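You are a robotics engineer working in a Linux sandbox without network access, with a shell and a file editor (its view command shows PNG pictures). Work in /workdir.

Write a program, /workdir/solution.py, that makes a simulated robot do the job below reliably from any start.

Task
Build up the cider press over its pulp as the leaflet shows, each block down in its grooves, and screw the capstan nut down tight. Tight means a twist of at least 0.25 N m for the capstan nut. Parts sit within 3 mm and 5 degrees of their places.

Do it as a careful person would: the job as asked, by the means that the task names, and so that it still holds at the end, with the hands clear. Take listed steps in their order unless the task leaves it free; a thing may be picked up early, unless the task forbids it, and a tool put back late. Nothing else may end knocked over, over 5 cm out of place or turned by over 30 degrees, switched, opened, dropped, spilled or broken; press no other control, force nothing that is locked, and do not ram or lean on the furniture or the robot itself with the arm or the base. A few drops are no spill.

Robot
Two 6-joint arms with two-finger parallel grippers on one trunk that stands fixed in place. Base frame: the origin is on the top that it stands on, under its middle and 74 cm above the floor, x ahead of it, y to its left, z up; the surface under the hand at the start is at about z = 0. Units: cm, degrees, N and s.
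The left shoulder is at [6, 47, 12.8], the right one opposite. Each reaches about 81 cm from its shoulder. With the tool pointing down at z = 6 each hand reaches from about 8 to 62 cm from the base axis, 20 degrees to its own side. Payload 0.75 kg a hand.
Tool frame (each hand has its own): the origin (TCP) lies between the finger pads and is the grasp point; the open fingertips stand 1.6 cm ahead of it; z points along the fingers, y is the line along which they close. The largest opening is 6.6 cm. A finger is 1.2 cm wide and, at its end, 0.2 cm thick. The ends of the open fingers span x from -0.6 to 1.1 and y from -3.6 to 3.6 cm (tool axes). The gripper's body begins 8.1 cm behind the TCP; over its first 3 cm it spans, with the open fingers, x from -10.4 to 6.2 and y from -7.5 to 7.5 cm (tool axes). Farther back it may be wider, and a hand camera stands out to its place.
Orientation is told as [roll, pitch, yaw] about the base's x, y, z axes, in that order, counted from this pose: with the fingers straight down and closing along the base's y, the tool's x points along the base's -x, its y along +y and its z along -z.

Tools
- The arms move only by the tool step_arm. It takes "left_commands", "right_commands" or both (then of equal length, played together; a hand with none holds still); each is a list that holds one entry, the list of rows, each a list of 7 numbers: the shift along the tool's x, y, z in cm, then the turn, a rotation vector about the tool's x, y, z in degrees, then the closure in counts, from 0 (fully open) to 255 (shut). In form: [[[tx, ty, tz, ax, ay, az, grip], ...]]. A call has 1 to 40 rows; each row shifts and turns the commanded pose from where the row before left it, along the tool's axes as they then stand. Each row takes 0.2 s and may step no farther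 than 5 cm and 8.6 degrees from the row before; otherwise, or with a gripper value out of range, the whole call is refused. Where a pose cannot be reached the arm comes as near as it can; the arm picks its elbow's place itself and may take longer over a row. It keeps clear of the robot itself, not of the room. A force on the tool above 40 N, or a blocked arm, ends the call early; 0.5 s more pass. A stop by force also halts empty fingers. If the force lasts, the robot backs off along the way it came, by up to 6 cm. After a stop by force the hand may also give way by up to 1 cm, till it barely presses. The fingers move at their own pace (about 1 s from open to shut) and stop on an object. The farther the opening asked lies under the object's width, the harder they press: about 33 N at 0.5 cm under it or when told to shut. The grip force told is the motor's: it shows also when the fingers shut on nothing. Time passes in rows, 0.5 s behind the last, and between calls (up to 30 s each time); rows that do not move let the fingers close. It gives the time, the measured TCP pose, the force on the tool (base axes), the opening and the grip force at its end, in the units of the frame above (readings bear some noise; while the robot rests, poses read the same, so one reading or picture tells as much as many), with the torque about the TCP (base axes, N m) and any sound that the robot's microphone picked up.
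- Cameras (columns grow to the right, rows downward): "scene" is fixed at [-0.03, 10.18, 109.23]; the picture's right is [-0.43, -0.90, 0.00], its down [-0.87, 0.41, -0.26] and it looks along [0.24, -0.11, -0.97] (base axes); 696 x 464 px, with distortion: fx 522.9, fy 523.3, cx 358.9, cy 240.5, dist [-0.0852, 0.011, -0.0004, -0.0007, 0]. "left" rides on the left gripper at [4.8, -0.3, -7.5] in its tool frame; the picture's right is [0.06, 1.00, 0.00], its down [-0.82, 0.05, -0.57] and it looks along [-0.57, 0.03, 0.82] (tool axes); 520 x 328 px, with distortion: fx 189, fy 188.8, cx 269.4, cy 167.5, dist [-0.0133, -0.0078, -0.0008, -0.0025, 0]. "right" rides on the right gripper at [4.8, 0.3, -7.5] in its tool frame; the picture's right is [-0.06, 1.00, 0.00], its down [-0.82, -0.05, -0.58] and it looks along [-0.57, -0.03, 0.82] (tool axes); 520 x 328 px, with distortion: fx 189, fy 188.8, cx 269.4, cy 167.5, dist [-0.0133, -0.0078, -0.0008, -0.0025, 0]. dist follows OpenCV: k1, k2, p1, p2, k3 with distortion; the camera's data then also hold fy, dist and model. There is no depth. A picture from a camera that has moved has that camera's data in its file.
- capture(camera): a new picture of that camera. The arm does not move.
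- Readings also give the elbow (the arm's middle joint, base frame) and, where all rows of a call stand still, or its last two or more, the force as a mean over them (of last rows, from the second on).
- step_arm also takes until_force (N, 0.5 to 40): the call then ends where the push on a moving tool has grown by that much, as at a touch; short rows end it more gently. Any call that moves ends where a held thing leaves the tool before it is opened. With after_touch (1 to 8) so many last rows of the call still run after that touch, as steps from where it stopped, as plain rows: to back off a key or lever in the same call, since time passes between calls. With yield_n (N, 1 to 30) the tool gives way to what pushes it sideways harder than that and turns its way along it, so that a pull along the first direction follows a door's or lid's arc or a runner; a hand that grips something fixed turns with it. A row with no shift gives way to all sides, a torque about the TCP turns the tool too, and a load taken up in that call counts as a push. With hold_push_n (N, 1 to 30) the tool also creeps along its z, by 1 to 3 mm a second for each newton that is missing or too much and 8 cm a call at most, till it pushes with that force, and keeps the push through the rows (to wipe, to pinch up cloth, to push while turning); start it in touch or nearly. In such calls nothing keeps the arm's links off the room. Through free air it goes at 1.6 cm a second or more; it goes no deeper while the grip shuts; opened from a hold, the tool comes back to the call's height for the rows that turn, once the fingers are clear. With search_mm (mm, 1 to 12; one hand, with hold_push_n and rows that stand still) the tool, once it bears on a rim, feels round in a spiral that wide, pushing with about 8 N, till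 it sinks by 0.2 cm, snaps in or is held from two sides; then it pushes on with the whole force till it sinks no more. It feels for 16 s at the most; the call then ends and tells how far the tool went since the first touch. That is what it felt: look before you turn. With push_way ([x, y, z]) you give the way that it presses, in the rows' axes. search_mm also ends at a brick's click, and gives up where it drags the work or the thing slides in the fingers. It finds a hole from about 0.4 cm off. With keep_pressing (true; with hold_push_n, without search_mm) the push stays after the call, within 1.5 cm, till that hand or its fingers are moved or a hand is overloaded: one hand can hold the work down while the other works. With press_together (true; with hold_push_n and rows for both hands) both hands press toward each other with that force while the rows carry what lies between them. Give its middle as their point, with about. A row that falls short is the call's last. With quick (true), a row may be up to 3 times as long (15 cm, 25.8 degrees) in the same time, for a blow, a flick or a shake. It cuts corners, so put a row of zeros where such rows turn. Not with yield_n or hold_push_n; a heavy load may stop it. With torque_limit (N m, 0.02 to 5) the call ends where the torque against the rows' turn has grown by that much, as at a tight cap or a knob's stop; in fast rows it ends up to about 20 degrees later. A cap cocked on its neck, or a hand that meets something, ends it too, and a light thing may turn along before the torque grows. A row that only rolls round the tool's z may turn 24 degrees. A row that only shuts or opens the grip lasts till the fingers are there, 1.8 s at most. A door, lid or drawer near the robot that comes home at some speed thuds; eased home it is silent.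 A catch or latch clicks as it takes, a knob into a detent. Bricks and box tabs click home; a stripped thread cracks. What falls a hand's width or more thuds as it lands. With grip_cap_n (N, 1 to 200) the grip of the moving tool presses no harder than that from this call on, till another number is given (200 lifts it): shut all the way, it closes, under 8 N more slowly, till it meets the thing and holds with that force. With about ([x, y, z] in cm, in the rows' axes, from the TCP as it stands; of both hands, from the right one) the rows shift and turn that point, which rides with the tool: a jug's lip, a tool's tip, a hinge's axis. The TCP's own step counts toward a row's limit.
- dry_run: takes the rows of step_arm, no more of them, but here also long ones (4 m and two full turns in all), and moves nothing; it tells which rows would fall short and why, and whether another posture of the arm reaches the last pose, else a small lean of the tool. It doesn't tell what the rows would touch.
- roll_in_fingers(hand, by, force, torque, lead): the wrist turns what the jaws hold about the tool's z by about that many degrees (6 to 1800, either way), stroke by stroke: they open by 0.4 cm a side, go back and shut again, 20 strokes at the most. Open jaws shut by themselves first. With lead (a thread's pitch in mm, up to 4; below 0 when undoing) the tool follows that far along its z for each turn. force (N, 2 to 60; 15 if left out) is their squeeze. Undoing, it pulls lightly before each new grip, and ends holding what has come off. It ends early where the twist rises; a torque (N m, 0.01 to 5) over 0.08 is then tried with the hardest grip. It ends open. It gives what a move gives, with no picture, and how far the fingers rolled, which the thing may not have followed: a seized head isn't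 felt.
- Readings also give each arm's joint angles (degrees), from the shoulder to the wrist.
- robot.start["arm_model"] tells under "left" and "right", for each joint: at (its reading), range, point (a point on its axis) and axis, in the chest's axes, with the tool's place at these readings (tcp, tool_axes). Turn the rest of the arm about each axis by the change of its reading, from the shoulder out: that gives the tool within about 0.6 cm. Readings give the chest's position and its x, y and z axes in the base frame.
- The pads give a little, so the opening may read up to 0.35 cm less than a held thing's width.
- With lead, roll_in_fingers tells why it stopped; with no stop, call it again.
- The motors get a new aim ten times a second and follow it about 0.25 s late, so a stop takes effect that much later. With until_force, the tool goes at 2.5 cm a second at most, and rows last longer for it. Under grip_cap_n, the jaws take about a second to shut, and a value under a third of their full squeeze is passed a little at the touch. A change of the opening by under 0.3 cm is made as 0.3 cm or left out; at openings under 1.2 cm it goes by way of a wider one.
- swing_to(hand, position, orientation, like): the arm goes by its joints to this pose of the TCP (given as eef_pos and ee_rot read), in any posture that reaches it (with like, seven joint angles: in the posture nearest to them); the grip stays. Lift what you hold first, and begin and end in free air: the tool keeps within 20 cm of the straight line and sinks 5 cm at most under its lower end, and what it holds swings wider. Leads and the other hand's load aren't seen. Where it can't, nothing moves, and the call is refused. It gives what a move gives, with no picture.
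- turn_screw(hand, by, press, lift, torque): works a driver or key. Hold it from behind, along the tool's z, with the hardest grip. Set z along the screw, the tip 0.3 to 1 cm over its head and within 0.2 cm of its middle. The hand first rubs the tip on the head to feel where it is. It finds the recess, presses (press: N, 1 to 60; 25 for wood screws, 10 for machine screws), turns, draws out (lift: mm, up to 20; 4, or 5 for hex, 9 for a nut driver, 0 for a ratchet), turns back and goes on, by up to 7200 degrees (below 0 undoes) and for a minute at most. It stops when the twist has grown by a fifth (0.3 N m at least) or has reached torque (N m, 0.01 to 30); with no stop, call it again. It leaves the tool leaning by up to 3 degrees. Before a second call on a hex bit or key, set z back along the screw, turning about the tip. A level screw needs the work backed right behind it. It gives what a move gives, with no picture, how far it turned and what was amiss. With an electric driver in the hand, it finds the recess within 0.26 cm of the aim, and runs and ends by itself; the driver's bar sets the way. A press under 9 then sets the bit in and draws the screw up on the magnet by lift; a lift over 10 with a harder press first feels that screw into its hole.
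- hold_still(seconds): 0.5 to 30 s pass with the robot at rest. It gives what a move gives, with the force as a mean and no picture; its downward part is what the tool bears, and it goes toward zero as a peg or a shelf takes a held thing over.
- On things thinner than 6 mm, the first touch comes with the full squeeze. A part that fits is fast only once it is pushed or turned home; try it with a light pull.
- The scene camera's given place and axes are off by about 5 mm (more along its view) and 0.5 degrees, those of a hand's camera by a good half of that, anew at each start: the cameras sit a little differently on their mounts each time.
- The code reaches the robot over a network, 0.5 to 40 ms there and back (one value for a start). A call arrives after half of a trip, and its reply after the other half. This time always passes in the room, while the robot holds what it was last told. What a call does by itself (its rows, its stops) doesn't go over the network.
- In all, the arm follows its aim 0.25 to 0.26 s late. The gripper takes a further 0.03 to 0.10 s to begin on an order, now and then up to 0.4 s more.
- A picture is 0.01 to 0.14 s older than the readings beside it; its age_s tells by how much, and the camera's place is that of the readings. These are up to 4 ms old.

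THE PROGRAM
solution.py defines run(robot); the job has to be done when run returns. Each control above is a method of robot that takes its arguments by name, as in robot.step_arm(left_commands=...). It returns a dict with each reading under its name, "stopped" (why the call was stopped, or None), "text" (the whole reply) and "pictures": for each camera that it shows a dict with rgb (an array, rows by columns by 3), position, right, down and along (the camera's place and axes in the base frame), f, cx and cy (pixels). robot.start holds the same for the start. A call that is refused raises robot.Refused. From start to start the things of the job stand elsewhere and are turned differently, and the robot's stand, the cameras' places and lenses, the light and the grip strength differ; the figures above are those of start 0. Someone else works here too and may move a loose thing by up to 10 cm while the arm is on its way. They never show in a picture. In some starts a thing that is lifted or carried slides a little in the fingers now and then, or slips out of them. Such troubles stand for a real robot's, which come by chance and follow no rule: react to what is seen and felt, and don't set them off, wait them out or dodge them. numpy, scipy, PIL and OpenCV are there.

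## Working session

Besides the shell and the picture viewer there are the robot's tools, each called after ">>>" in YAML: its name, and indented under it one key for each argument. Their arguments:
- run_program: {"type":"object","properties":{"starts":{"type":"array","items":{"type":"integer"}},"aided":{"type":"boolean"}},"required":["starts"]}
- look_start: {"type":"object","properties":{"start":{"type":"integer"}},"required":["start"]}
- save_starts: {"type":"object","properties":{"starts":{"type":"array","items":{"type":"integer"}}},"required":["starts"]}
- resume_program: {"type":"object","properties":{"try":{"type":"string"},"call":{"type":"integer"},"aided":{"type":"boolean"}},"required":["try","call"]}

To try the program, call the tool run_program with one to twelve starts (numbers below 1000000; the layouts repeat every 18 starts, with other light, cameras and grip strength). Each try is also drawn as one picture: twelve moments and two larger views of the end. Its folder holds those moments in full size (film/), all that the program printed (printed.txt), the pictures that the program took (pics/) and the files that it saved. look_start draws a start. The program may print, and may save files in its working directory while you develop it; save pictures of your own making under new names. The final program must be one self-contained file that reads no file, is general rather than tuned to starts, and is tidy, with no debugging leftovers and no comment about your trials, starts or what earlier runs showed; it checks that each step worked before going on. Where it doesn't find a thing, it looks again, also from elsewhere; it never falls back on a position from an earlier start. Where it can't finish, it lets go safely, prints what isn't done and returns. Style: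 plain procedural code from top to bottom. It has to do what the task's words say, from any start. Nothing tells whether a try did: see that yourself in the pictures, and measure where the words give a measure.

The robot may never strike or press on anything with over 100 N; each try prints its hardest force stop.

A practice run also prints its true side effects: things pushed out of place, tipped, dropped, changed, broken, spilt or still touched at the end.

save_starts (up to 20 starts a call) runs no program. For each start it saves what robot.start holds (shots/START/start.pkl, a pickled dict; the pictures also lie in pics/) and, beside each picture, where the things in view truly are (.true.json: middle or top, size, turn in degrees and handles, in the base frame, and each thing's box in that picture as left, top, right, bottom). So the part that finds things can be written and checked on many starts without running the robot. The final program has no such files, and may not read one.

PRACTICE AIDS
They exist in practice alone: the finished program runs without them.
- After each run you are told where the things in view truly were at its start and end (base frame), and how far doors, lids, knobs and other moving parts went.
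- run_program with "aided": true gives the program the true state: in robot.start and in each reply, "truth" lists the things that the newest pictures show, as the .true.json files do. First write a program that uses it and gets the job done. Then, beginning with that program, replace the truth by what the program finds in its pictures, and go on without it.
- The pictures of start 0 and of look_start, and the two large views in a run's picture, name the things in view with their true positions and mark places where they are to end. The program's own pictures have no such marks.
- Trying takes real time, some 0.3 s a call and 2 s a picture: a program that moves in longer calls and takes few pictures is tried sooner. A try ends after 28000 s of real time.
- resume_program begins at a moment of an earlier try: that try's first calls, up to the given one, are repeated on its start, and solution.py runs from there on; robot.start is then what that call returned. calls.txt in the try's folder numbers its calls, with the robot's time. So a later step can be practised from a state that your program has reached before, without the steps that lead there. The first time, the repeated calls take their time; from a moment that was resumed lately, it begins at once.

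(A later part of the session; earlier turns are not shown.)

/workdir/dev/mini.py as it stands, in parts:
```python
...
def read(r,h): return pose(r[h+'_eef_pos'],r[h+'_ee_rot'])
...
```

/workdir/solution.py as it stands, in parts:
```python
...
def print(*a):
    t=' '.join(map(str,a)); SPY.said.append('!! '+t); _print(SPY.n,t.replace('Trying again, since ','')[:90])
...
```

>>> run_program:
  starts: [290,293,297,300,303,305,307,309,312,314,320,322]
  aided: true

```text
start 290: the program ran to its end; ended at 854 s after 549 calls; force stops 0; side effects: none; picture: runs/036_start290/film.png
truly, at the start (base frame, cm): half plate middle [21.5, 23.1, 2.9], turned -116.0 degrees; half plate middle [39.2, 22.0, 2.9], turned -90.0 degrees; long block middle [24.8, -14.1, 2.4], turned -9.0 degrees; long block middle [46.7, -25.4, 2.4], turned -18.0 degrees; dark block middle [24.4, -30.2, 2.4], turned -70.0 degrees; dark block middle [41.7, -15.2, 2.4], turned 136.0 degrees; thrust bar middle [31.0, 35.0, 2.7], turned 0.0 degrees; brass collar middle [38.0, -30.5, 2.4], turned -90.0 degrees; capstan nut middle [26.2, -41.2, 1.7], turned 64.0 degrees; basket press middle [32.8, 0.5, 11.9], turned -90.0 degrees; cider press board middle [34.0, 0.5, 1.3], turned -90.0 degrees; cider press leaflet middle [63.0, 10.9, 13.3], turned -92.0 degrees
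truly, at the end (base frame, cm): half plate middle [30.4, 0.5, 15.4], turned 90.0 degrees; half plate middle [37.7, 0.5, 15.4], turned -90.0 degrees; long block middle [34.0, -2.8, 16.3], turned 1.0 degrees; long block middle [33.8, 3.8, 16.3], turned 1.0 degrees; dark block middle [37.3, 0.6, 18.3], turned -89.0 degrees; dark block middle [30.6, 0.4, 18.3], turned 91.0 degrees; thrust bar middle [34.0, 0.5, 19.7], turned -179.0 degrees; brass collar middle [34.0, 0.4, 20.6], turned 75.0 degrees; capstan nut middle [34.0, 0.5, 22.1], turned -149.0 degrees; yellow t-shirt middle [42.8, 60.9, 3.3], its own corners (two of the hem, then the upper outer ends) [[41.3, 56.5, 0.1], [40.9, 62.0, 0.1], [40.9, 70.8, 0.1], [48.0, 56.4, 0.1]], the middle of its top edge [43.0, 63.9, 5.7], 19% lying open
234 the dark block lies 0.2 cm beside and 0.1 cm over its place.
548 The press is built up and the nut is tight (0.60 N m).
calls 549 cpu 331

start 293: the program ran to its end; ended at 936 s after 876 calls; force stops 0; side effects: none; picture: runs/036_start293/film.png
truly, at the start (base frame, cm): half plate middle [22.0, 20.5, 2.9], turned -31.0 degrees; half plate middle [39.2, 22.0, 2.9], turned -90.0 degrees; long block middle [17.6, -33.5, 1.3], turned 88.0 degrees; long block middle [37.2, -38.3, 2.4], turned 140.0 degrees; dark block middle [26.0, -43.4, 1.0], turned 10.0 degrees; dark block middle [45.4, -21.0, 2.4], turned 156.0 degrees; thrust bar middle [31.0, 35.0, 2.7], turned 0.0 degrees; brass collar middle [38.0, -30.5, 2.4], turned -90.0 degrees; capstan nut middle [24.4, -28.9, 2.3], turned 77.0 degrees; basket press middle [32.8, 0.5, 11.9], turned -90.0 degrees; yellow t-shirt middle [42.8, 60.9, 3.3], its own corners (two of the hem, then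 the upper outer ends) [[41.3, 56.5, 0.1], [40.9, 62.0, 0.1], [40.9, 70.8, 0.1], [48.0, 56.4, 0.1]], the middle of its top edge [43.0, 63.9, 5.7], 19% lying open; cider press board middle [34.0, 0.5, 1.3], turned -90.0 degrees
truly, at the end (base frame, cm): half plate middle [30.4, 0.6, 15.4], turned 90.0 degrees; half plate middle [37.6, 0.6, 15.4], turned -90.0 degrees; long block middle [34.0, 3.8, 16.3], turned 180.0 degrees; long block middle [34.0, -2.7, 16.3], turned 0.0 degrees; dark block middle [30.7, 0.5, 18.3], turned -90.0 degrees; dark block middle [37.2, 0.4, 18.3], turned -90.0 degrees; thrust bar middle [34.1, 0.4, 19.7], turned 179.0 degrees; brass collar middle [34.0, 0.4, 20.6], turned -81.0 degrees; capstan nut middle [34.0, 0.5, 22.1], turned 82.0 degrees; yellow t-shirt middle [42.8, 60.9, 3.3], its own corners (two of the hem, then the upper outer ends) [[41.3, 56.5, 0.1], [40.9, 62.0, 0.1], [40.9, 70.8, 0.1], [48.0, 56.4, 0.1]], the middle of its top edge [43.0, 63.9, 5.7], 19% lying open
875 The press is built up and the nut is tight (0.63 N m).
calls 876 cpu 347

start 297: the program ran to its end; ended at 1271 s after 702 calls; force stops 0; side effects: none; picture: runs/036_start297/film.png
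truly, at the start (base frame, cm): half plate middle [24.1, 19.9, 2.9], turned -141.0 degrees; half plate middle [40.7, 20.8, 2.9], turned -80.0 degrees; long block middle [16.6, -2.1, 1.0], turned -85.0 degrees; long block middle [36.4, -23.0, 2.4], turned -39.0 degrees; dark block middle [17.4, -26.8, 2.1], turned 5.0 degrees; dark block middle [51.9, -13.1, 1.0], turned 93.0 degrees; thrust bar middle [31.0, 35.0, 2.7], turned 0.0 degrees; brass collar middle [38.0, -30.5, 2.4], turned -90.0 degrees; capstan nut middle [20.0, -37.6, 2.3], turned 176.0 degrees; basket press middle [32.8, 0.5, 11.9], turned -90.0 degrees; cider press board middle [34.0, 0.5, 1.3], turned -90.0 degrees; cider press leaflet middle [63.4, 1.5, 13.3], turned -91.0 degrees
truly, at the end (base frame, cm): half plate middle [30.5, 0.4, 15.4], turned 90.0 degrees; half plate middle [37.8, 0.4, 15.4], turned -90.0 degrees; long block middle [34.1, 3.7, 16.3], turned 180.0 degrees; long block middle [34.1, -2.9, 16.3], turned 0.0 degrees; dark block middle [30.8, 0.5, 18.3], turned 89.0 degrees; dark block middle [37.3, 0.5, 18.3], turned 90.0 degrees; thrust bar middle [34.1, 0.4, 19.7], turned -180.0 degrees; brass collar middle [34.1, 0.4, 20.6], turned 148.0 degrees; capstan nut middle [34.0, 0.5, 22.1], turned -110.0 degrees; yellow t-shirt middle [42.8, 60.9, 3.3], its own corners (two of the hem, then the upper outer ends) [[41.3, 56.5, 0.1], [40.9, 62.0, 0.1], [40.9, 70.8, 0.1], [48.0, 56.4, 0.1]], the middle of its top edge [43.0, 63.9, 5.7], 19% lying open
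522 the nut slipped out of the right hand.
546 the nut is not where it was.
701 The press is built up and the nut is tight (0.63 N m).
calls 702 cpu 592

start 300: the program ran to its end; ended at 857 s after 598 calls; force stops 0; side effects: none; picture: runs/036_start300/film.png
truly, at the start (base frame, cm): half plate middle [20.5, 23.7, 2.9], turned 138.0 degrees; half plate middle [41.6, 22.7, 2.9], turned 4.0 degrees; long block middle [23.3, -18.0, 2.4], turned 104.0 degrees; long block middle [47.3, -25.4, 2.4], turned -134.0 degrees; dark block middle [17.5, 1.9, 1.3], turned 93.0 degrees; dark block middle [33.3, -18.5, 2.4], turned -63.0 degrees; thrust bar middle [31.0, 35.0, 2.7], turned 0.0 degrees; brass collar middle [38.0, -30.5, 2.4], turned -90.0 degrees; capstan nut middle [17.5, -32.6, 1.7], turned -158.0 degrees; basket press middle [32.8, 0.5, 11.9], turned -90.0 degrees; cider press board middle [34.0, 0.5, 1.3], turned -90.0 degrees; cider press leaflet middle [61.9, 3.6, 13.3], turned -93.0 degrees
truly, at the end (base frame, cm): half plate middle [37.6, 0.5, 15.5], turned -90.0 degrees; half plate middle [30.5, 0.5, 15.4], turned 90.0 degrees; long block middle [34.0, -2.8, 16.3], turned 0.0 degrees; long block middle [34.0, 3.8, 16.3], turned -180.0 degrees; dark block middle [30.7, 0.4, 18.3], turned 90.0 degrees; dark block middle [37.3, 0.5, 18.3], turned -90.0 degrees; thrust bar middle [34.0, 0.5, 19.7], turned 1.0 degrees; brass collar middle [34.0, 0.4, 20.6], turned -33.0 degrees; capstan nut middle [34.0, 0.5, 22.1], turned -7.0 degrees; yellow t-shirt middle [42.8, 60.9, 3.3], its own corners (two of the hem, then the upper outer ends) [[41.3, 56.5, 0.1], [40.9, 62.0, 0.1], [40.9, 70.8, 0.1], [48.0, 56.4, 0.1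]], the middle of its top edge [43.0, 63.9, 5.7], 19% lying open
597 The press is built up and the nut is tight (0.65 N m).
calls 598 cpu 326

start 303: the program ran to its end; ended at 936 s after 519 calls; force stops 0; side effects: none; picture: runs/036_start303/film.png
truly, at the start (base frame, cm): half plate middle [23.2, 20.1, 2.9], turned -147.0 degrees; half plate middle [45.1, 20.7, 2.9], turned -99.0 degrees; long block middle [26.5, -15.5, 2.4], turned 0.0 degrees; long block middle [46.4, -31.9, 2.4], turned -6.0 degrees; dark block middle [19.9, -21.7, 2.4], turned -16.0 degrees; dark block middle [48.6, -7.1, 2.4], turned 78.0 degrees; thrust bar middle [31.0, 35.0, 2.7], turned 0.0 degrees; brass collar middle [38.0, -30.5, 2.4], turned -90.0 degrees; capstan nut middle [21.1, -37.5, 2.3], turned -26.0 degrees; basket press middle [32.8, 0.5, 11.9], turned -90.0 degrees; cider press board middle [34.0, 0.5, 1.3], turned -90.0 degrees; cider press leaflet middle [63.2, 0.2, 13.3], turned -91.0 degrees
truly, at the end (base frame, cm): half plate middle [30.4, 0.6, 15.4], turned 90.0 degrees; half plate middle [37.7, 0.6, 15.4], turned -90.0 degrees; long block middle [34.2, -2.7, 16.3], turned 0.0 degrees; long block middle [34.1, 3.9, 16.3], turned 0.0 degrees; dark block middle [30.9, 0.5, 18.3], turned 91.0 degrees; dark block middle [37.4, 0.5, 18.3], turned 91.0 degrees; thrust bar middle [34.0, 0.5, 19.7], turned 0.0 degrees; brass collar middle [34.1, 0.5, 20.6], turned -76.0 degrees; capstan nut middle [34.0, 0.5, 22.1], turned -142.0 degrees; yellow t-shirt middle [42.8, 60.9, 3.3], its own corners (two of the hem, then the upper outer ends) [[41.3, 56.5, 0.1], [40.9, 62.0, 0.1], [40.9, 70.8, 0.1], [48.0, 56.4, 0.1]], the middle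 of its top edge [43.0, 63.9, 5.7], 19% lying open
115 the long block lies 0.2 cm beside and 0.0 cm over its place.
518 The press is built up and the nut is tight (0.63 N m).
calls 519 cpu 367

start 305: the program ran to its end; ended at 853 s after 642 calls; force stops 0; side effects: none; picture: runs/036_start305/film.png
truly, at the start (base frame, cm): half plate middle [16.4, 24.2, 2.5], turned 165.0 degrees; half plate middle [38.6, 16.4, 2.9], turned 10.0 degrees; long block middle [17.4, -16.9, 2.1], turned 143.0 degrees; long block middle [45.7, -25.1, 2.4], turned 129.0 degrees; dark block middle [17.3, -25.7, 2.1], turned 139.0 degrees; dark block middle [45.3, -16.0, 2.4], turned -152.0 degrees; thrust bar middle [31.0, 35.0, 2.7], turned 0.0 degrees; brass collar middle [38.0, -30.5, 2.4], turned -90.0 degrees; capstan nut middle [24.1, -37.1, 2.3], turned 174.0 degrees; basket press middle [32.8, 0.5, 11.9], turned -90.0 degrees; cider press board middle [34.0, 0.5, 1.3], turned -90.0 degrees; cider press leaflet middle [63.2, -1.2, 13.3], turned -90.0 degrees
truly, at the end (base frame, cm): half plate middle [30.4, 0.4, 15.4], turned 90.0 degrees; half plate middle [37.7, 0.6, 15.4], turned -90.0 degrees; long block middle [34.0, 3.8, 16.3], turned 0.0 degrees; long block middle [34.0, -2.8, 16.3], turned 1.0 degrees; dark block middle [30.8, 0.5, 18.3], turned -90.0 degrees; dark block middle [37.3, 0.4, 18.3], turned -90.0 degrees; thrust bar middle [34.1, 0.4, 19.7], turned 179.0 degrees; brass collar middle [34.1, 0.5, 20.6], turned 99.0 degrees; capstan nut middle [34.0, 0.5, 22.1], turned 55.0 degrees; yellow t-shirt middle [42.8, 60.9, 3.3], its own corners (two of the hem, then the upper outer ends) [[41.3, 56.5, 0.1], [40.9, 62.0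, 0.1], [40.9, 70.8, 0.1], [48.0, 56.4, 0.1]], the middle of its top edge [43.0, 63.9, 5.7], 19% lying open
641 The press is built up and the nut is tight (0.69 N m).
calls 642 cpu 294

start 307: the program ran to its end; ended at 847 s after 497 calls; force stops 0; side effects: none; picture: runs/036_start307/film.png
truly, at the start (base frame, cm): half plate middle [22.3, 19.5, 2.9], turned -117.0 degrees; half plate middle [39.2, 22.0, 2.9], turned -90.0 degrees; long block middle [26.5, -15.5, 2.4], turned 0.0 degrees; long block middle [45.6, -24.8, 2.4], turned 109.0 degrees; dark block middle [25.9, -30.3, 2.4], turned 89.0 degrees; dark block middle [40.0, -15.5, 2.4], turned 0.0 degrees; thrust bar middle [31.0, 35.0, 2.7], turned 0.0 degrees; brass collar middle [38.0, -30.5, 2.4], turned -90.0 degrees; capstan nut middle [20.2, -33.1, 2.3], turned -94.0 degrees; basket press middle [32.8, 0.5, 11.9], turned -90.0 degrees; cider press board middle [34.0, 0.5, 1.3], turned -90.0 degrees; cider press leaflet middle [62.9, 10.4, 13.3], turned -91.0 degrees
truly, at the end (base frame, cm): half plate middle [30.4, 0.5, 15.4], turned 90.0 degrees; half plate middle [37.8, 0.4, 15.4], turned -90.0 degrees; long block middle [34.1, 3.8, 16.3], turned -1.0 degrees; long block middle [34.1, -2.8, 16.3], turned -1.0 degrees; dark block middle [30.9, 0.5, 18.3], turned -90.0 degrees; dark block middle [37.4, 0.5, 18.3], turned -91.0 degrees; thrust bar middle [34.0, 0.4, 19.7], turned 179.0 degrees; brass collar middle [34.1, 0.4, 20.6], turned -72.0 degrees; capstan nut middle [34.0, 0.5, 22.1], turned 117.0 degrees; yellow t-shirt middle [42.8, 60.9, 3.3], its own corners (two of the hem, then the upper outer ends) [[41.3, 56.5, 0.1], [40.9, 62.0, 0.1],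 [40.9, 70.8, 0.1], [48.0, 56.4, 0.1]], the middle of its top edge [43.0, 63.9, 5.7], 19% lying open
496 The press is built up and the nut is tight (0.62 N m).
calls 497 cpu 309

start 309: the program ran to its end; ended at 858 s after 525 calls; force stops 0; side effects: none; picture: runs/036_start309/film.png
truly, at the start (base frame, cm): half plate middle [20.2, 20.7, 2.9], turned 158.0 degrees; half plate middle [41.7, 19.7, 2.9], turned -113.0 degrees; long block middle [16.0, 1.3, 1.0], turned 94.0 degrees; long block middle [44.4, -26.2, 2.4], turned 90.0 degrees; dark block middle [26.5, -22.0, 2.4], turned 0.0 degrees; dark block middle [47.3, -7.7, 2.4], turned 104.0 degrees; thrust bar middle [31.0, 35.0, 2.7], turned 0.0 degrees; brass collar middle [38.0, -30.5, 2.4], turned -90.0 degrees; capstan nut middle [23.8, -33.3, 2.3], turned 61.0 degrees; basket press middle [32.8, 0.5, 11.9], turned -90.0 degrees; cider press board middle [34.0, 0.5, 1.3], turned -90.0 degrees; cider press leaflet middle [62.2, 11.5, 13.3], turned -90.0 degrees
truly, at the end (base frame, cm): half plate middle [30.3, 0.5, 15.4], turned 90.0 degrees; half plate middle [37.7, 0.6, 15.4], turned -90.0 degrees; long block middle [34.1, -2.7, 16.3], turned 1.0 degrees; long block middle [34.0, 3.9, 16.3], turned 1.0 degrees; dark block middle [30.8, 0.4, 18.3], turned -90.0 degrees; dark block middle [37.3, 0.4, 18.3], turned 91.0 degrees; thrust bar middle [34.1, 0.4, 19.7], turned -180.0 degrees; brass collar middle [34.0, 0.5, 20.6], turned 15.0 degrees; capstan nut middle [34.0, 0.5, 22.1], turned -61.0 degrees; yellow t-shirt middle [42.8, 60.9, 3.3], its own corners (two of the hem, then the upper outer ends) [[41.3, 56.5, 0.1], [40.9, 62.0, 0.1], [40.9, 70.8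, 0.1], [48.0, 56.4, 0.1]], the middle of its top edge [43.0, 63.9, 5.7], 19% lying open
366 the nut slipped out of the right hand.
524 The press is built up and the nut is tight (0.62 N m).
calls 525 cpu 319

start 312: the program ran to its end; ended at 1018 s after 786 calls; force stops 0; side effects: none; picture: runs/036_start312/film.png
truly, at the start (base frame, cm): half plate middle [18.5, 21.6, 2.8], turned 16.0 degrees; half plate middle [42.2, 20.8, 2.9], turned 42.0 degrees; long block middle [24.4, -14.3, 2.4], turned 10.0 degrees; long block middle [49.3, -26.0, 2.4], turned -163.0 degrees; dark block middle [24.5, -38.4, 2.4], turned 87.0 degrees; dark block middle [45.2, -17.4, 2.4], turned -33.0 degrees; thrust bar middle [31.0, 35.0, 2.7], turned 0.0 degrees; brass collar middle [38.0, -30.5, 2.4], turned -90.0 degrees; capstan nut middle [16.9, -2.7, 1.4], turned 88.0 degrees; basket press middle [32.8, 0.5, 11.9], turned -90.0 degrees; cider press board middle [34.0, 0.5, 1.3], turned -90.0 degrees; cider press leaflet middle [63.4, 4.2, 13.3], turned -92.0 degrees
truly, at the end (base frame, cm): half plate middle [37.7, 0.5, 15.4], turned -90.0 degrees; half plate middle [30.4, 0.5, 15.4], turned 90.0 degrees; long block middle [34.0, -2.8, 16.3], turned -1.0 degrees; long block middle [34.0, 3.9, 16.3], turned 0.0 degrees; dark block middle [30.7, 0.4, 18.3], turned 90.0 degrees; dark block middle [37.4, 0.5, 18.3], turned -90.0 degrees; thrust bar middle [33.9, 0.5, 19.7], turned -180.0 degrees; brass collar middle [34.0, 0.4, 20.6], turned 73.0 degrees; capstan nut middle [34.0, 0.5, 22.1], turned 36.0 degrees; yellow t-shirt middle [42.8, 60.9, 3.3], its own corners (two of the hem, then the upper outer ends) [[41.3, 56.5, 0.1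], [40.9, 62.0, 0.1], [40.9, 70.8, 0.1], [48.0, 56.4, 0.1]], the middle of its top edge [43.0, 63.9, 5.7], 19% lying open
652 the nut slipped out of the right hand.
785 The press is built up and the nut is tight (0.66 N m).
calls 786 cpu 427

start 314: the program ran to its end; ended at 1390 s after 843 calls; force stops 0; side effects: none; picture: runs/036_start314/film.png
truly, at the start (base frame, cm): half plate middle [17.0, 24.4, 2.6], turned -157.0 degrees; half plate middle [43.5, 21.5, 2.9], turned -170.0 degrees; long block middle [26.7, -24.6, 2.4], turned -32.0 degrees; long block middle [47.9, -27.5, 2.4], turned -110.0 degrees; dark block middle [16.6, -24.7, 1.9], turned -113.0 degrees; dark block middle [46.9, -15.0, 2.4], turned -149.0 degrees; thrust bar middle [31.0, 35.0, 2.7], turned 0.0 degrees; brass collar middle [38.0, -30.5, 2.4], turned -90.0 degrees; capstan nut middle [17.5, -35.1, 1.7], turned -17.0 degrees; basket press middle [32.8, 0.5, 11.9], turned -90.0 degrees; cider press board middle [34.0, 0.5, 1.3], turned -90.0 degrees; cider press leaflet middle [63.1, 7.2, 13.3], turned -91.0 degrees
truly, at the end (base frame, cm): half plate middle [30.4, 0.5, 15.4], turned 90.0 degrees; half plate middle [37.8, 0.5, 15.4], turned -90.0 degrees; long block middle [34.2, -2.8, 16.3], turned 180.0 degrees; long block middle [34.2, 3.8, 16.3], turned -180.0 degrees; dark block middle [37.5, 0.5, 18.3], turned 91.0 degrees; dark block middle [30.8, 0.4, 18.3], turned -90.0 degrees; thrust bar middle [33.9, 0.4, 19.7], turned -178.0 degrees; brass collar middle [34.0, 0.4, 20.6], turned -167.0 degrees; capstan nut middle [34.0, 0.5, 22.1], turned 87.0 degrees; yellow t-shirt middle [42.8, 60.9, 3.3], its own corners (two of the hem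, then the upper outer ends) [[41.3, 56.5, 0.1], [40.9, 62.0, 0.1], [40.9, 70.8, 0.1], [48.0, 56.4, 0.1]], the middle of its top edge [43.0, 63.9, 5.7], 19% lying open
75 the half plate slipped out of the left hand.
368 the dark block lies 0.2 cm beside and 0.0 cm over its place.
379 the dark block slipped out of the right hand.
390 the dark block is not where it was.
502 the thrust bar slipped out of the left hand.
509 the dark block lies 0.3 cm beside and 0.1 cm over its place.
842 The press is built up and the nut is tight (0.70 N m).
calls 843 cpu 603

start 320: the program ran to its end; ended at 997 s after 749 calls; force stops 0; side effects: none; picture: runs/036_start320/film.png
truly, at the start (base frame, cm): half plate middle [18.8, 23.0, 2.8], turned -28.0 degrees; half plate middle [44.7, 21.2, 2.9], turned -115.0 degrees; long block middle [15.7, -14.0, 1.0], turned 99.0 degrees; long block middle [46.3, -27.1, 2.4], turned -73.0 degrees; dark block middle [26.5, -25.2, 2.4], turned -24.0 degrees; dark block middle [46.0, -14.0, 2.4], turned 159.0 degrees; thrust bar middle [31.0, 35.0, 2.7], turned 0.0 degrees; brass collar middle [38.0, -30.5, 2.4], turned -90.0 degrees; capstan nut middle [24.9, -36.7, 2.3], turned 71.0 degrees; basket press middle [32.8, 0.5, 11.9], turned -90.0 degrees; cider press board middle [34.0, 0.5, 1.3], turned -90.0 degrees; cider press leaflet middle [64.4, -5.5, 13.3], turned -93.0 degrees
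truly, at the end (base frame, cm): half plate middle [37.7, 0.5, 15.4], turned -90.0 degrees; half plate middle [30.4, 0.5, 15.4], turned 90.0 degrees; long block middle [34.0, 3.7, 16.3], turned 0.0 degrees; long block middle [34.0, -2.7, 16.3], turned -180.0 degrees; dark block middle [37.3, 0.5, 18.3], turned 90.0 degrees; dark block middle [30.7, 0.5, 18.3], turned 90.0 degrees; thrust bar middle [34.0, 0.5, 19.7], turned 180.0 degrees; brass collar middle [34.0, 0.4, 20.6], turned 78.0 degrees; capstan nut middle [34.0, 0.5, 22.1], turned -25.0 degrees; yellow t-shirt middle [42.8, 60.9, 3.3], its own corners (two of the hem, then the upper outer ends) [[41.3, 56.5, 0.1], [40.9, 62.0, 0.1], [40.9, 70.8, 0.1], [48.0, 56.4, 0.1]], the middle of its top edge [43.0, 63.9, 5.7], 19% lying open
407 the dark block slipped out of the right hand.
748 The press is built up and the nut is tight (0.60 N m).
calls 749 cpu 400

start 322: the program ran to its end; ended at 948 s after 580 calls; force stops 0; side effects: none; picture: runs/036_start322/film.png
truly, at the start (base frame, cm): half plate middle [12.3, 22.5, 2.6], turned -71.0 degrees; half plate middle [37.2, 18.1, 2.9], turned 15.0 degrees; long block middle [17.5, -12.9, 2.4], turned 7.0 degrees; long block middle [39.9, -27.4, 2.4], turned -71.0 degrees; dark block middle [19.2, -20.9, 2.4], turned 67.0 degrees; dark block middle [43.0, 0.5, 2.4], turned -71.0 degrees; thrust bar middle [26.0, 35.0, 2.7], turned 0.0 degrees; brass collar middle [33.0, -30.5, 2.4], turned -90.0 degrees; capstan nut middle [20.6, -36.7, 2.3], turned -134.0 degrees; basket press middle [27.8, 0.5, 11.9], turned -90.0 degrees; cider press board middle [29.0, 0.5, 1.3], turned -90.0 degrees; cider press leaflet middle [58.9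, -2.4, 13.3], turned -91.0 degrees
truly, at the end (base frame, cm): half plate middle [25.4, 0.4, 15.4], turned 90.0 degrees; half plate middle [32.7, 0.4, 15.4], turned -90.0 degrees; long block middle [29.0, -2.9, 16.3], turned 0.0 degrees; long block middle [29.0, 3.7, 16.3], turned 180.0 degrees; dark block middle [32.3, 0.5, 18.3], turned 90.0 degrees; dark block middle [25.7, 0.5, 18.3], turned -90.0 degrees; thrust bar middle [29.0, 0.4, 19.7], turned 180.0 degrees; brass collar middle [29.1, 0.5, 20.6], turned 164.0 degrees; capstan nut middle [29.0, 0.5, 22.1], turned 57.0 degrees; yellow t-shirt middle [37.8, 60.9, 3.3], its own corners (two of the hem, then the upper outer ends) [[36.3, 56.5, 0.1], [35.9, 62.0, 0.1], [35.9, 70.8, 0.1], [43.0, 56.4, 0.1]], the middle of its top edge [38.0, 63.9, 5.7], 19% lying open
97 the long block is not where it was.
579 The press is built up and the nut is tight (0.65 N m).
calls 580 cpu 373
```

```bash
cd /workdir/dev; export OPENBLAS_NUM_THREADS=1; cp old/v3_solution.py ../solution.py; cmp ../solution.py ../runs/035_start270/solution.py && echo same as run 035; python3 e1.py 036; python3 rl.py 036:314 036:290 036:303 | cut -c1-260
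```

```text
same as run 035
90 @547 h0.07 h0.07 l0.00 l0.20 d0.10 d0.14 t0.00 c0.10 n0.00 press [32.8, 0.5, 11.9] -90.0
93 @874 h0.12 h0.12 l0.00 l0.10 d0.00 d0.14 t0.14 c0.10 n0.00 press [32.8, 0.5, 11.9] -90.0
97 @700 h0.19 h0.19 l0.14 l0.14 d0.10 d0.00 t0.14 c0.14 n0.00 press [32.8, 0.5, 11.9] -90.0
00 @596 h0.07 h0.16 l0.00 l0.00 d0.10 d0.00 t0.00 c0.10 n0.00 press [32.8, 0.5, 11.9] -90.0
03 @517 h0.12 h0.12 l0.22 l0.14 d0.20 d0.10 t0.00 c0.10 n0.00 press [32.8, 0.5, 11.9] -90.0
05 @640 h0.12 h0.12 l0.00 l0.00 d0.10 d0.10 t0.14 c0.10 n0.00 press [32.8, 0.5, 11.9] -90.0
07 @495 h0.07 h0.19 l0.10 l0.10 d0.20 d0.10 t0.10 c0.14 n0.00 press [32.8, 0.5, 11.9] -90.0
09 @523 h0.07 h0.12 l0.14 l0.10 d0.14 d0.10 t0.14 c0.00 n0.00 press [32.8, 0.5, 11.9] -90.0
12 @784 h0.07 h0.07 l0.00 l0.10 d0.10 d0.10 t0.10 c0.10 n0.00 press [32.8, 0.5, 11.9] -90.0
14 @841 h0.07 h0.16 l0.20 l0.20 d0.20 d0.14 t0.14/2 c0.10 n0.00 press [32.8, 0.5, 11.9] -90.0
20 @747 h0.07 h0.07 l0.10 l0.10 d0.00 d0.00 t0.00 c0.10 n0.00 press [32.8, 0.5, 11.9] -90.0
22 @578 h0.12 h0.12 l0.10 l0.10 d0.00 d0.00 t0.10 c0.10 n0.00 press [27.8, 0.5, 11.9] -90.0
== 036_start314
 find_pre@1 take_pos@4
 approach@8 take@15 lift@19 regard_l@20 insert(L half plate)@21 0.08/1.38 0.12/0.44 0.11/0.25 look@50 -> 0.12/-0.03
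 approach@52 take@54 lift@58 regard_l@59 set_down(L half plate)@60
 approach@69 take@71 lift@75
!! Trying again, since the half plate slipped out of the left hand.
 free_han@76 inspect@77 -> 0.11/-0.03
 approach@83 take@87 lift@93 regard_l@94 insert(L half plate)@95 0.07/0.12 look@114 -> 0.17/-0.00
 approach@116 take@118 lift@122 regard_l@123 insert(R long block)@124 0.10/0.07 0.03/0.07 look@155 -> 0.06/0.01
 approach@157 take@159 lift@164 regard_l@165 insert(R long block)@166 0.06/0.05 look@196 -> 0.04/0.01
 approach@198 take@291 lift@295 regard_l@296 insert(R dark block)@297 0.07/0.06 look@310 -> 0.04/-0.02
 approach@312 take@319 lift@323 regard_l@324 pass_ove@325 insert(L dark block)@339 0.09/0.14 0.04/0.04 look@367
!! Trying again, since the dark block lies 0.2 cm beside and 0.0 cm over its place.
 -> 0.17/0.02 inspect@369 -> 0.20/0.05 -> 0.07/0.00 -> 0.11/-0.00
 approach@373 take@375 lift@379
!! Trying again, since the dark block slipped out of the right hand.
 free_han@380 inspect@381 -> 0.28/0.07 -> 0.14/-0.03 -> 0.19/0.00
 approach@387 take@389
!! Trying again, since the dark block is not where it was.
 inspect@391 -> 0.25/0.05 -> 0.10/-0.01 -> 0.19/-0.01
 approach@399 take@401 lift@405 regard_l@406 set_down(L dark block)@407
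 approach@416 take@418 lift@422 regard_l@423 insert(L dark block)@424 0.09/0.10 look@438 -> 0.22/0.01
 approach@440 take@494 lift@498 regard_l@499 insert(L thrust bar)@500
!! Trying again, since the thrust bar slipped out of the left hand.
 free_han@503 inspect@504
!! Trying again, since the dark block lies 0.3 cm beside and 0.1 cm over its place.
 -> 0.30/0.07 -> 0.26/0.08 -> 0.25/0.01 -> 0.26/-0.01
 approach@514 take@516 lift@520 regard_l@521 insert(L dark block)@522 0.02/0.06 look@535 -> 0.15/0.14
 approach@537 take@584 lift@590 regard_l@591 insert(L thrust bar)@592 0.06/0.19 0.07/0.22 look@612 -> 0.08/0.16
 approach@614 take@616 lift@624 regard_l@625 insert(R collar)@626 0.11/0.06 look@655 -> 0.07/0.03
 approach@657 take@720 lift@726 regard_l@727 insert(R nut)@728 0.08/-0.20 look@743 -> 0.05/1.12 screw_do@745 0.12/-0.07 leave@841
!! The press is built up and the nut is tight (0.70 N m).
 @843
== 036_start290
 find_pre@1 take_pos@4
 approach@8 take@10 lift@14 regard_l@15 insert(L half plate)@16 0.02/-0.01 look@29 -> 0.10/-0.02
 approach@31 take@33 lift@38 regard_l@39 insert(L half plate)@40 0.09/0.23 look@57 -> 0.10/-0.02
 approach@59 take@61 lift@65 regard_l@66 insert(R long block)@67 0.07/0.04 look@88 -> 0.17/0.02
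 approach@90 take@92 lift@96 regard_l@97 insert(R long block)@98 0.04/0.15 look@117 -> 0.07/0.01
 approach@119 take@211 lift@215 regard_l@216 insert(R dark block)@217 0.08/0.04 look@233
!! Trying again, since the dark block lies 0.2 cm beside and 0.1 cm over its place.
 -> 0.19/0.08 inspect@235 -> 0.20/0.03 -> 0.03/0.02
 approach@239 take@241 lift@246 regard_l@247 insert(L dark block)@248 0.07/0.02 look@262 -> 0.02/0.02
 approach@264 take@266 lift@270 regard_l@271 insert(R dark block)@272 0.01/0.05 look@288 -> 0.10/0.09
 approach@290 take@348 lift@352 regard_l@353 insert(L thrust bar)@354 0.11/0.18 0.04/0.05 look@375 -> 0.09/0.08
 approach@377 take@381 lift@385 regard_l@386 insert(R collar)@387 0.13/0.23 look@406 -> 0.04/0.03
 approach@408 take@435 lift@441 regard_l@442 insert(R nut)@443 0.06/-0.06 look@461 -> 0.01/1.15 screw_do@463 0.03/-0.01 leave@547
!! The press is built up and the nut is tight (0.60 N m).
 @549
== 036_start303
 find_pre@1 take_pos@4
 approach@8 take@10 lift@15 regard_l@16 insert(L half plate)@17 0.03/0.07 look@30 -> 0.05/-0.04
 approach@32 take@34 lift@38 regard_l@39 insert(L half plate)@40 0.05/0.33 0.23/1.21 0.14/-0.03 look@77 -> 0.12/-0.03
 approach@79 take@81 lift@85 regard_l@86 insert(R long block)@87 0.11/0.06 0.10/0.03 look@114
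!! Trying again, since the long block lies 0.2 cm beside and 0.0 cm over its place.
 -> 0.18/0.03 inspect@116 -> 0.06/-0.03 -> 0.15/-0.05
 approach@120 take@122 lift@126 regard_l@127 insert(R long block)@128 0.07/-0.00 look@143 -> 0.08/0.01
 approach@145 take@147 lift@152 regard_l@153 insert(R long block)@154 0.03/0.02 look@170 -> 0.11/-0.00
 approach@172 take@174 lift@178 regard_l@179 insert(R dark block)@180 0.20/0.08 0.18/0.03 0.06/-0.01 look@208 -> 0.16/0.11
 approach@210 take@212 lift@216 regard_l@217 insert(R dark block)@218 0.09/0.25 0.07/0.13 look@240 -> 0.07/-0.01
 approach@242 take@289 lift@295 regard_l@296 insert(L thrust bar)@297 0.15/0.38 0.06/0.24 0.08/0.23 look@328 -> 0.03/0.09
 approach@330 take@334 lift@338 regard_l@339 insert(R collar)@340 0.06/-0.03 look@358 -> 0.05/0.02
 approach@360 take@406 lift@410 regard_l@411 insert(R nut)@412 0.05/-0.13 look@431 -> 0.03/1.15 screw_do@433 0.05/-0.01 leave@517
!! The press is built up and the nut is tight (0.63 N m).
 @519
```

```bash
cd /workdir/dev; export OPENBLAS_NUM_THREADS=1; python3 - <<'E'
import glob,cv2,os,numpy as np
ims=[]
for d in sorted(glob.glob('/workdir/runs/035_start*')):
    f=sorted(glob.glob(d+'/pics/*right.png'),key=lambda p:int(os.path.basename(p).split('_')[0]))[-1]
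    im=cv2.imread(f)[20:220,170:370]; im=(255*(im/255.)**0.75).astype(np.uint8)
    im=cv2.resize(im,None,fx=1.9,fy=1.9,interpolation=cv2.INTER_CUBIC)[::-1,::-1].copy(); cv2.putText(im,d[-3:],(5,20),0,.7,(0,255,255),2); ims.append(im)
cv2.imwrite('/workdir/v/a.png',np.vstack([np.hstack(ims[i:i+4]) for i in(0,4,8)]))
E
cd ..; wc -l solution.py; grep -n -i "truth\|open(\|pickle\|imwrite\|imread\|trial\|debug\|todo\|start [0-9]\|sleep" solution.py; grep -n "print(\|^import\|^from" solution.py; python3 -c "import solution; print(callable(solution.run))"; rm -rf __pycache__; cmp solution.py runs/035_start286/solution.py && echo "final = run 035"
```

```text
1999 solution.py
7:import cv2
8:import numpy as np
9:from scipy.optimize import least_squares
10:from scipy.sparse.csgraph import dijkstra
11:from scipy.spatial import ConvexHull
12:from scipy.spatial.transform import Rotation
1981:            print(f'While leaving, {trouble}.')
1990:            print(f'Trying again, since {trouble}.')
1997:        print(f"The press is built up and the nut is tight ({job['twist']:.2f} N m).")
1999:        print('Not done:', ', '.join([f'a {kind} is not in its place' for kind in missing] + ['the nut is not tight']) + '.')
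True
final = run 035
```

View /workdir/v/a.png

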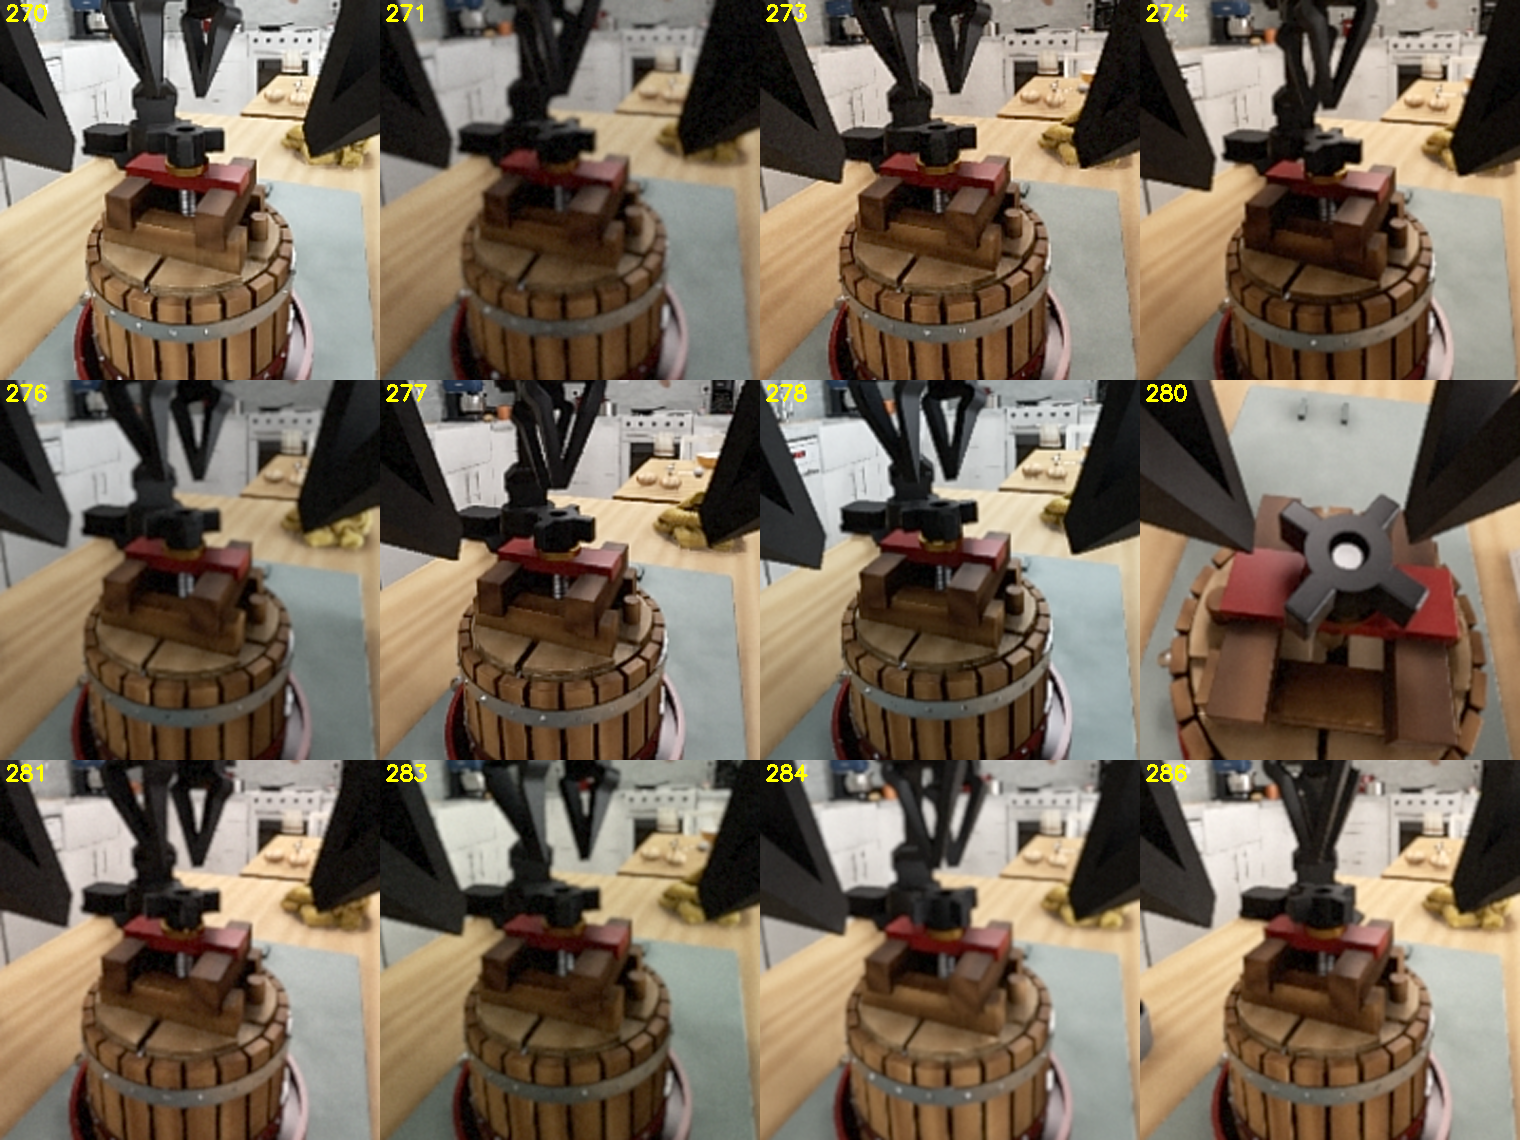

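```bash
cd /workdir && cmp solution.py dev/old/v3_solution.py && echo same && python3 -c "import ast;ast.parse(open('solution.py').read());print('parses')" && wc -l solution.py && grep -nE "open\(|pickle|truth|np\.load|imread|imwrite" solution.py || echo "no file access"
```

```text
same
parses
1999 solution.py
no file access
```

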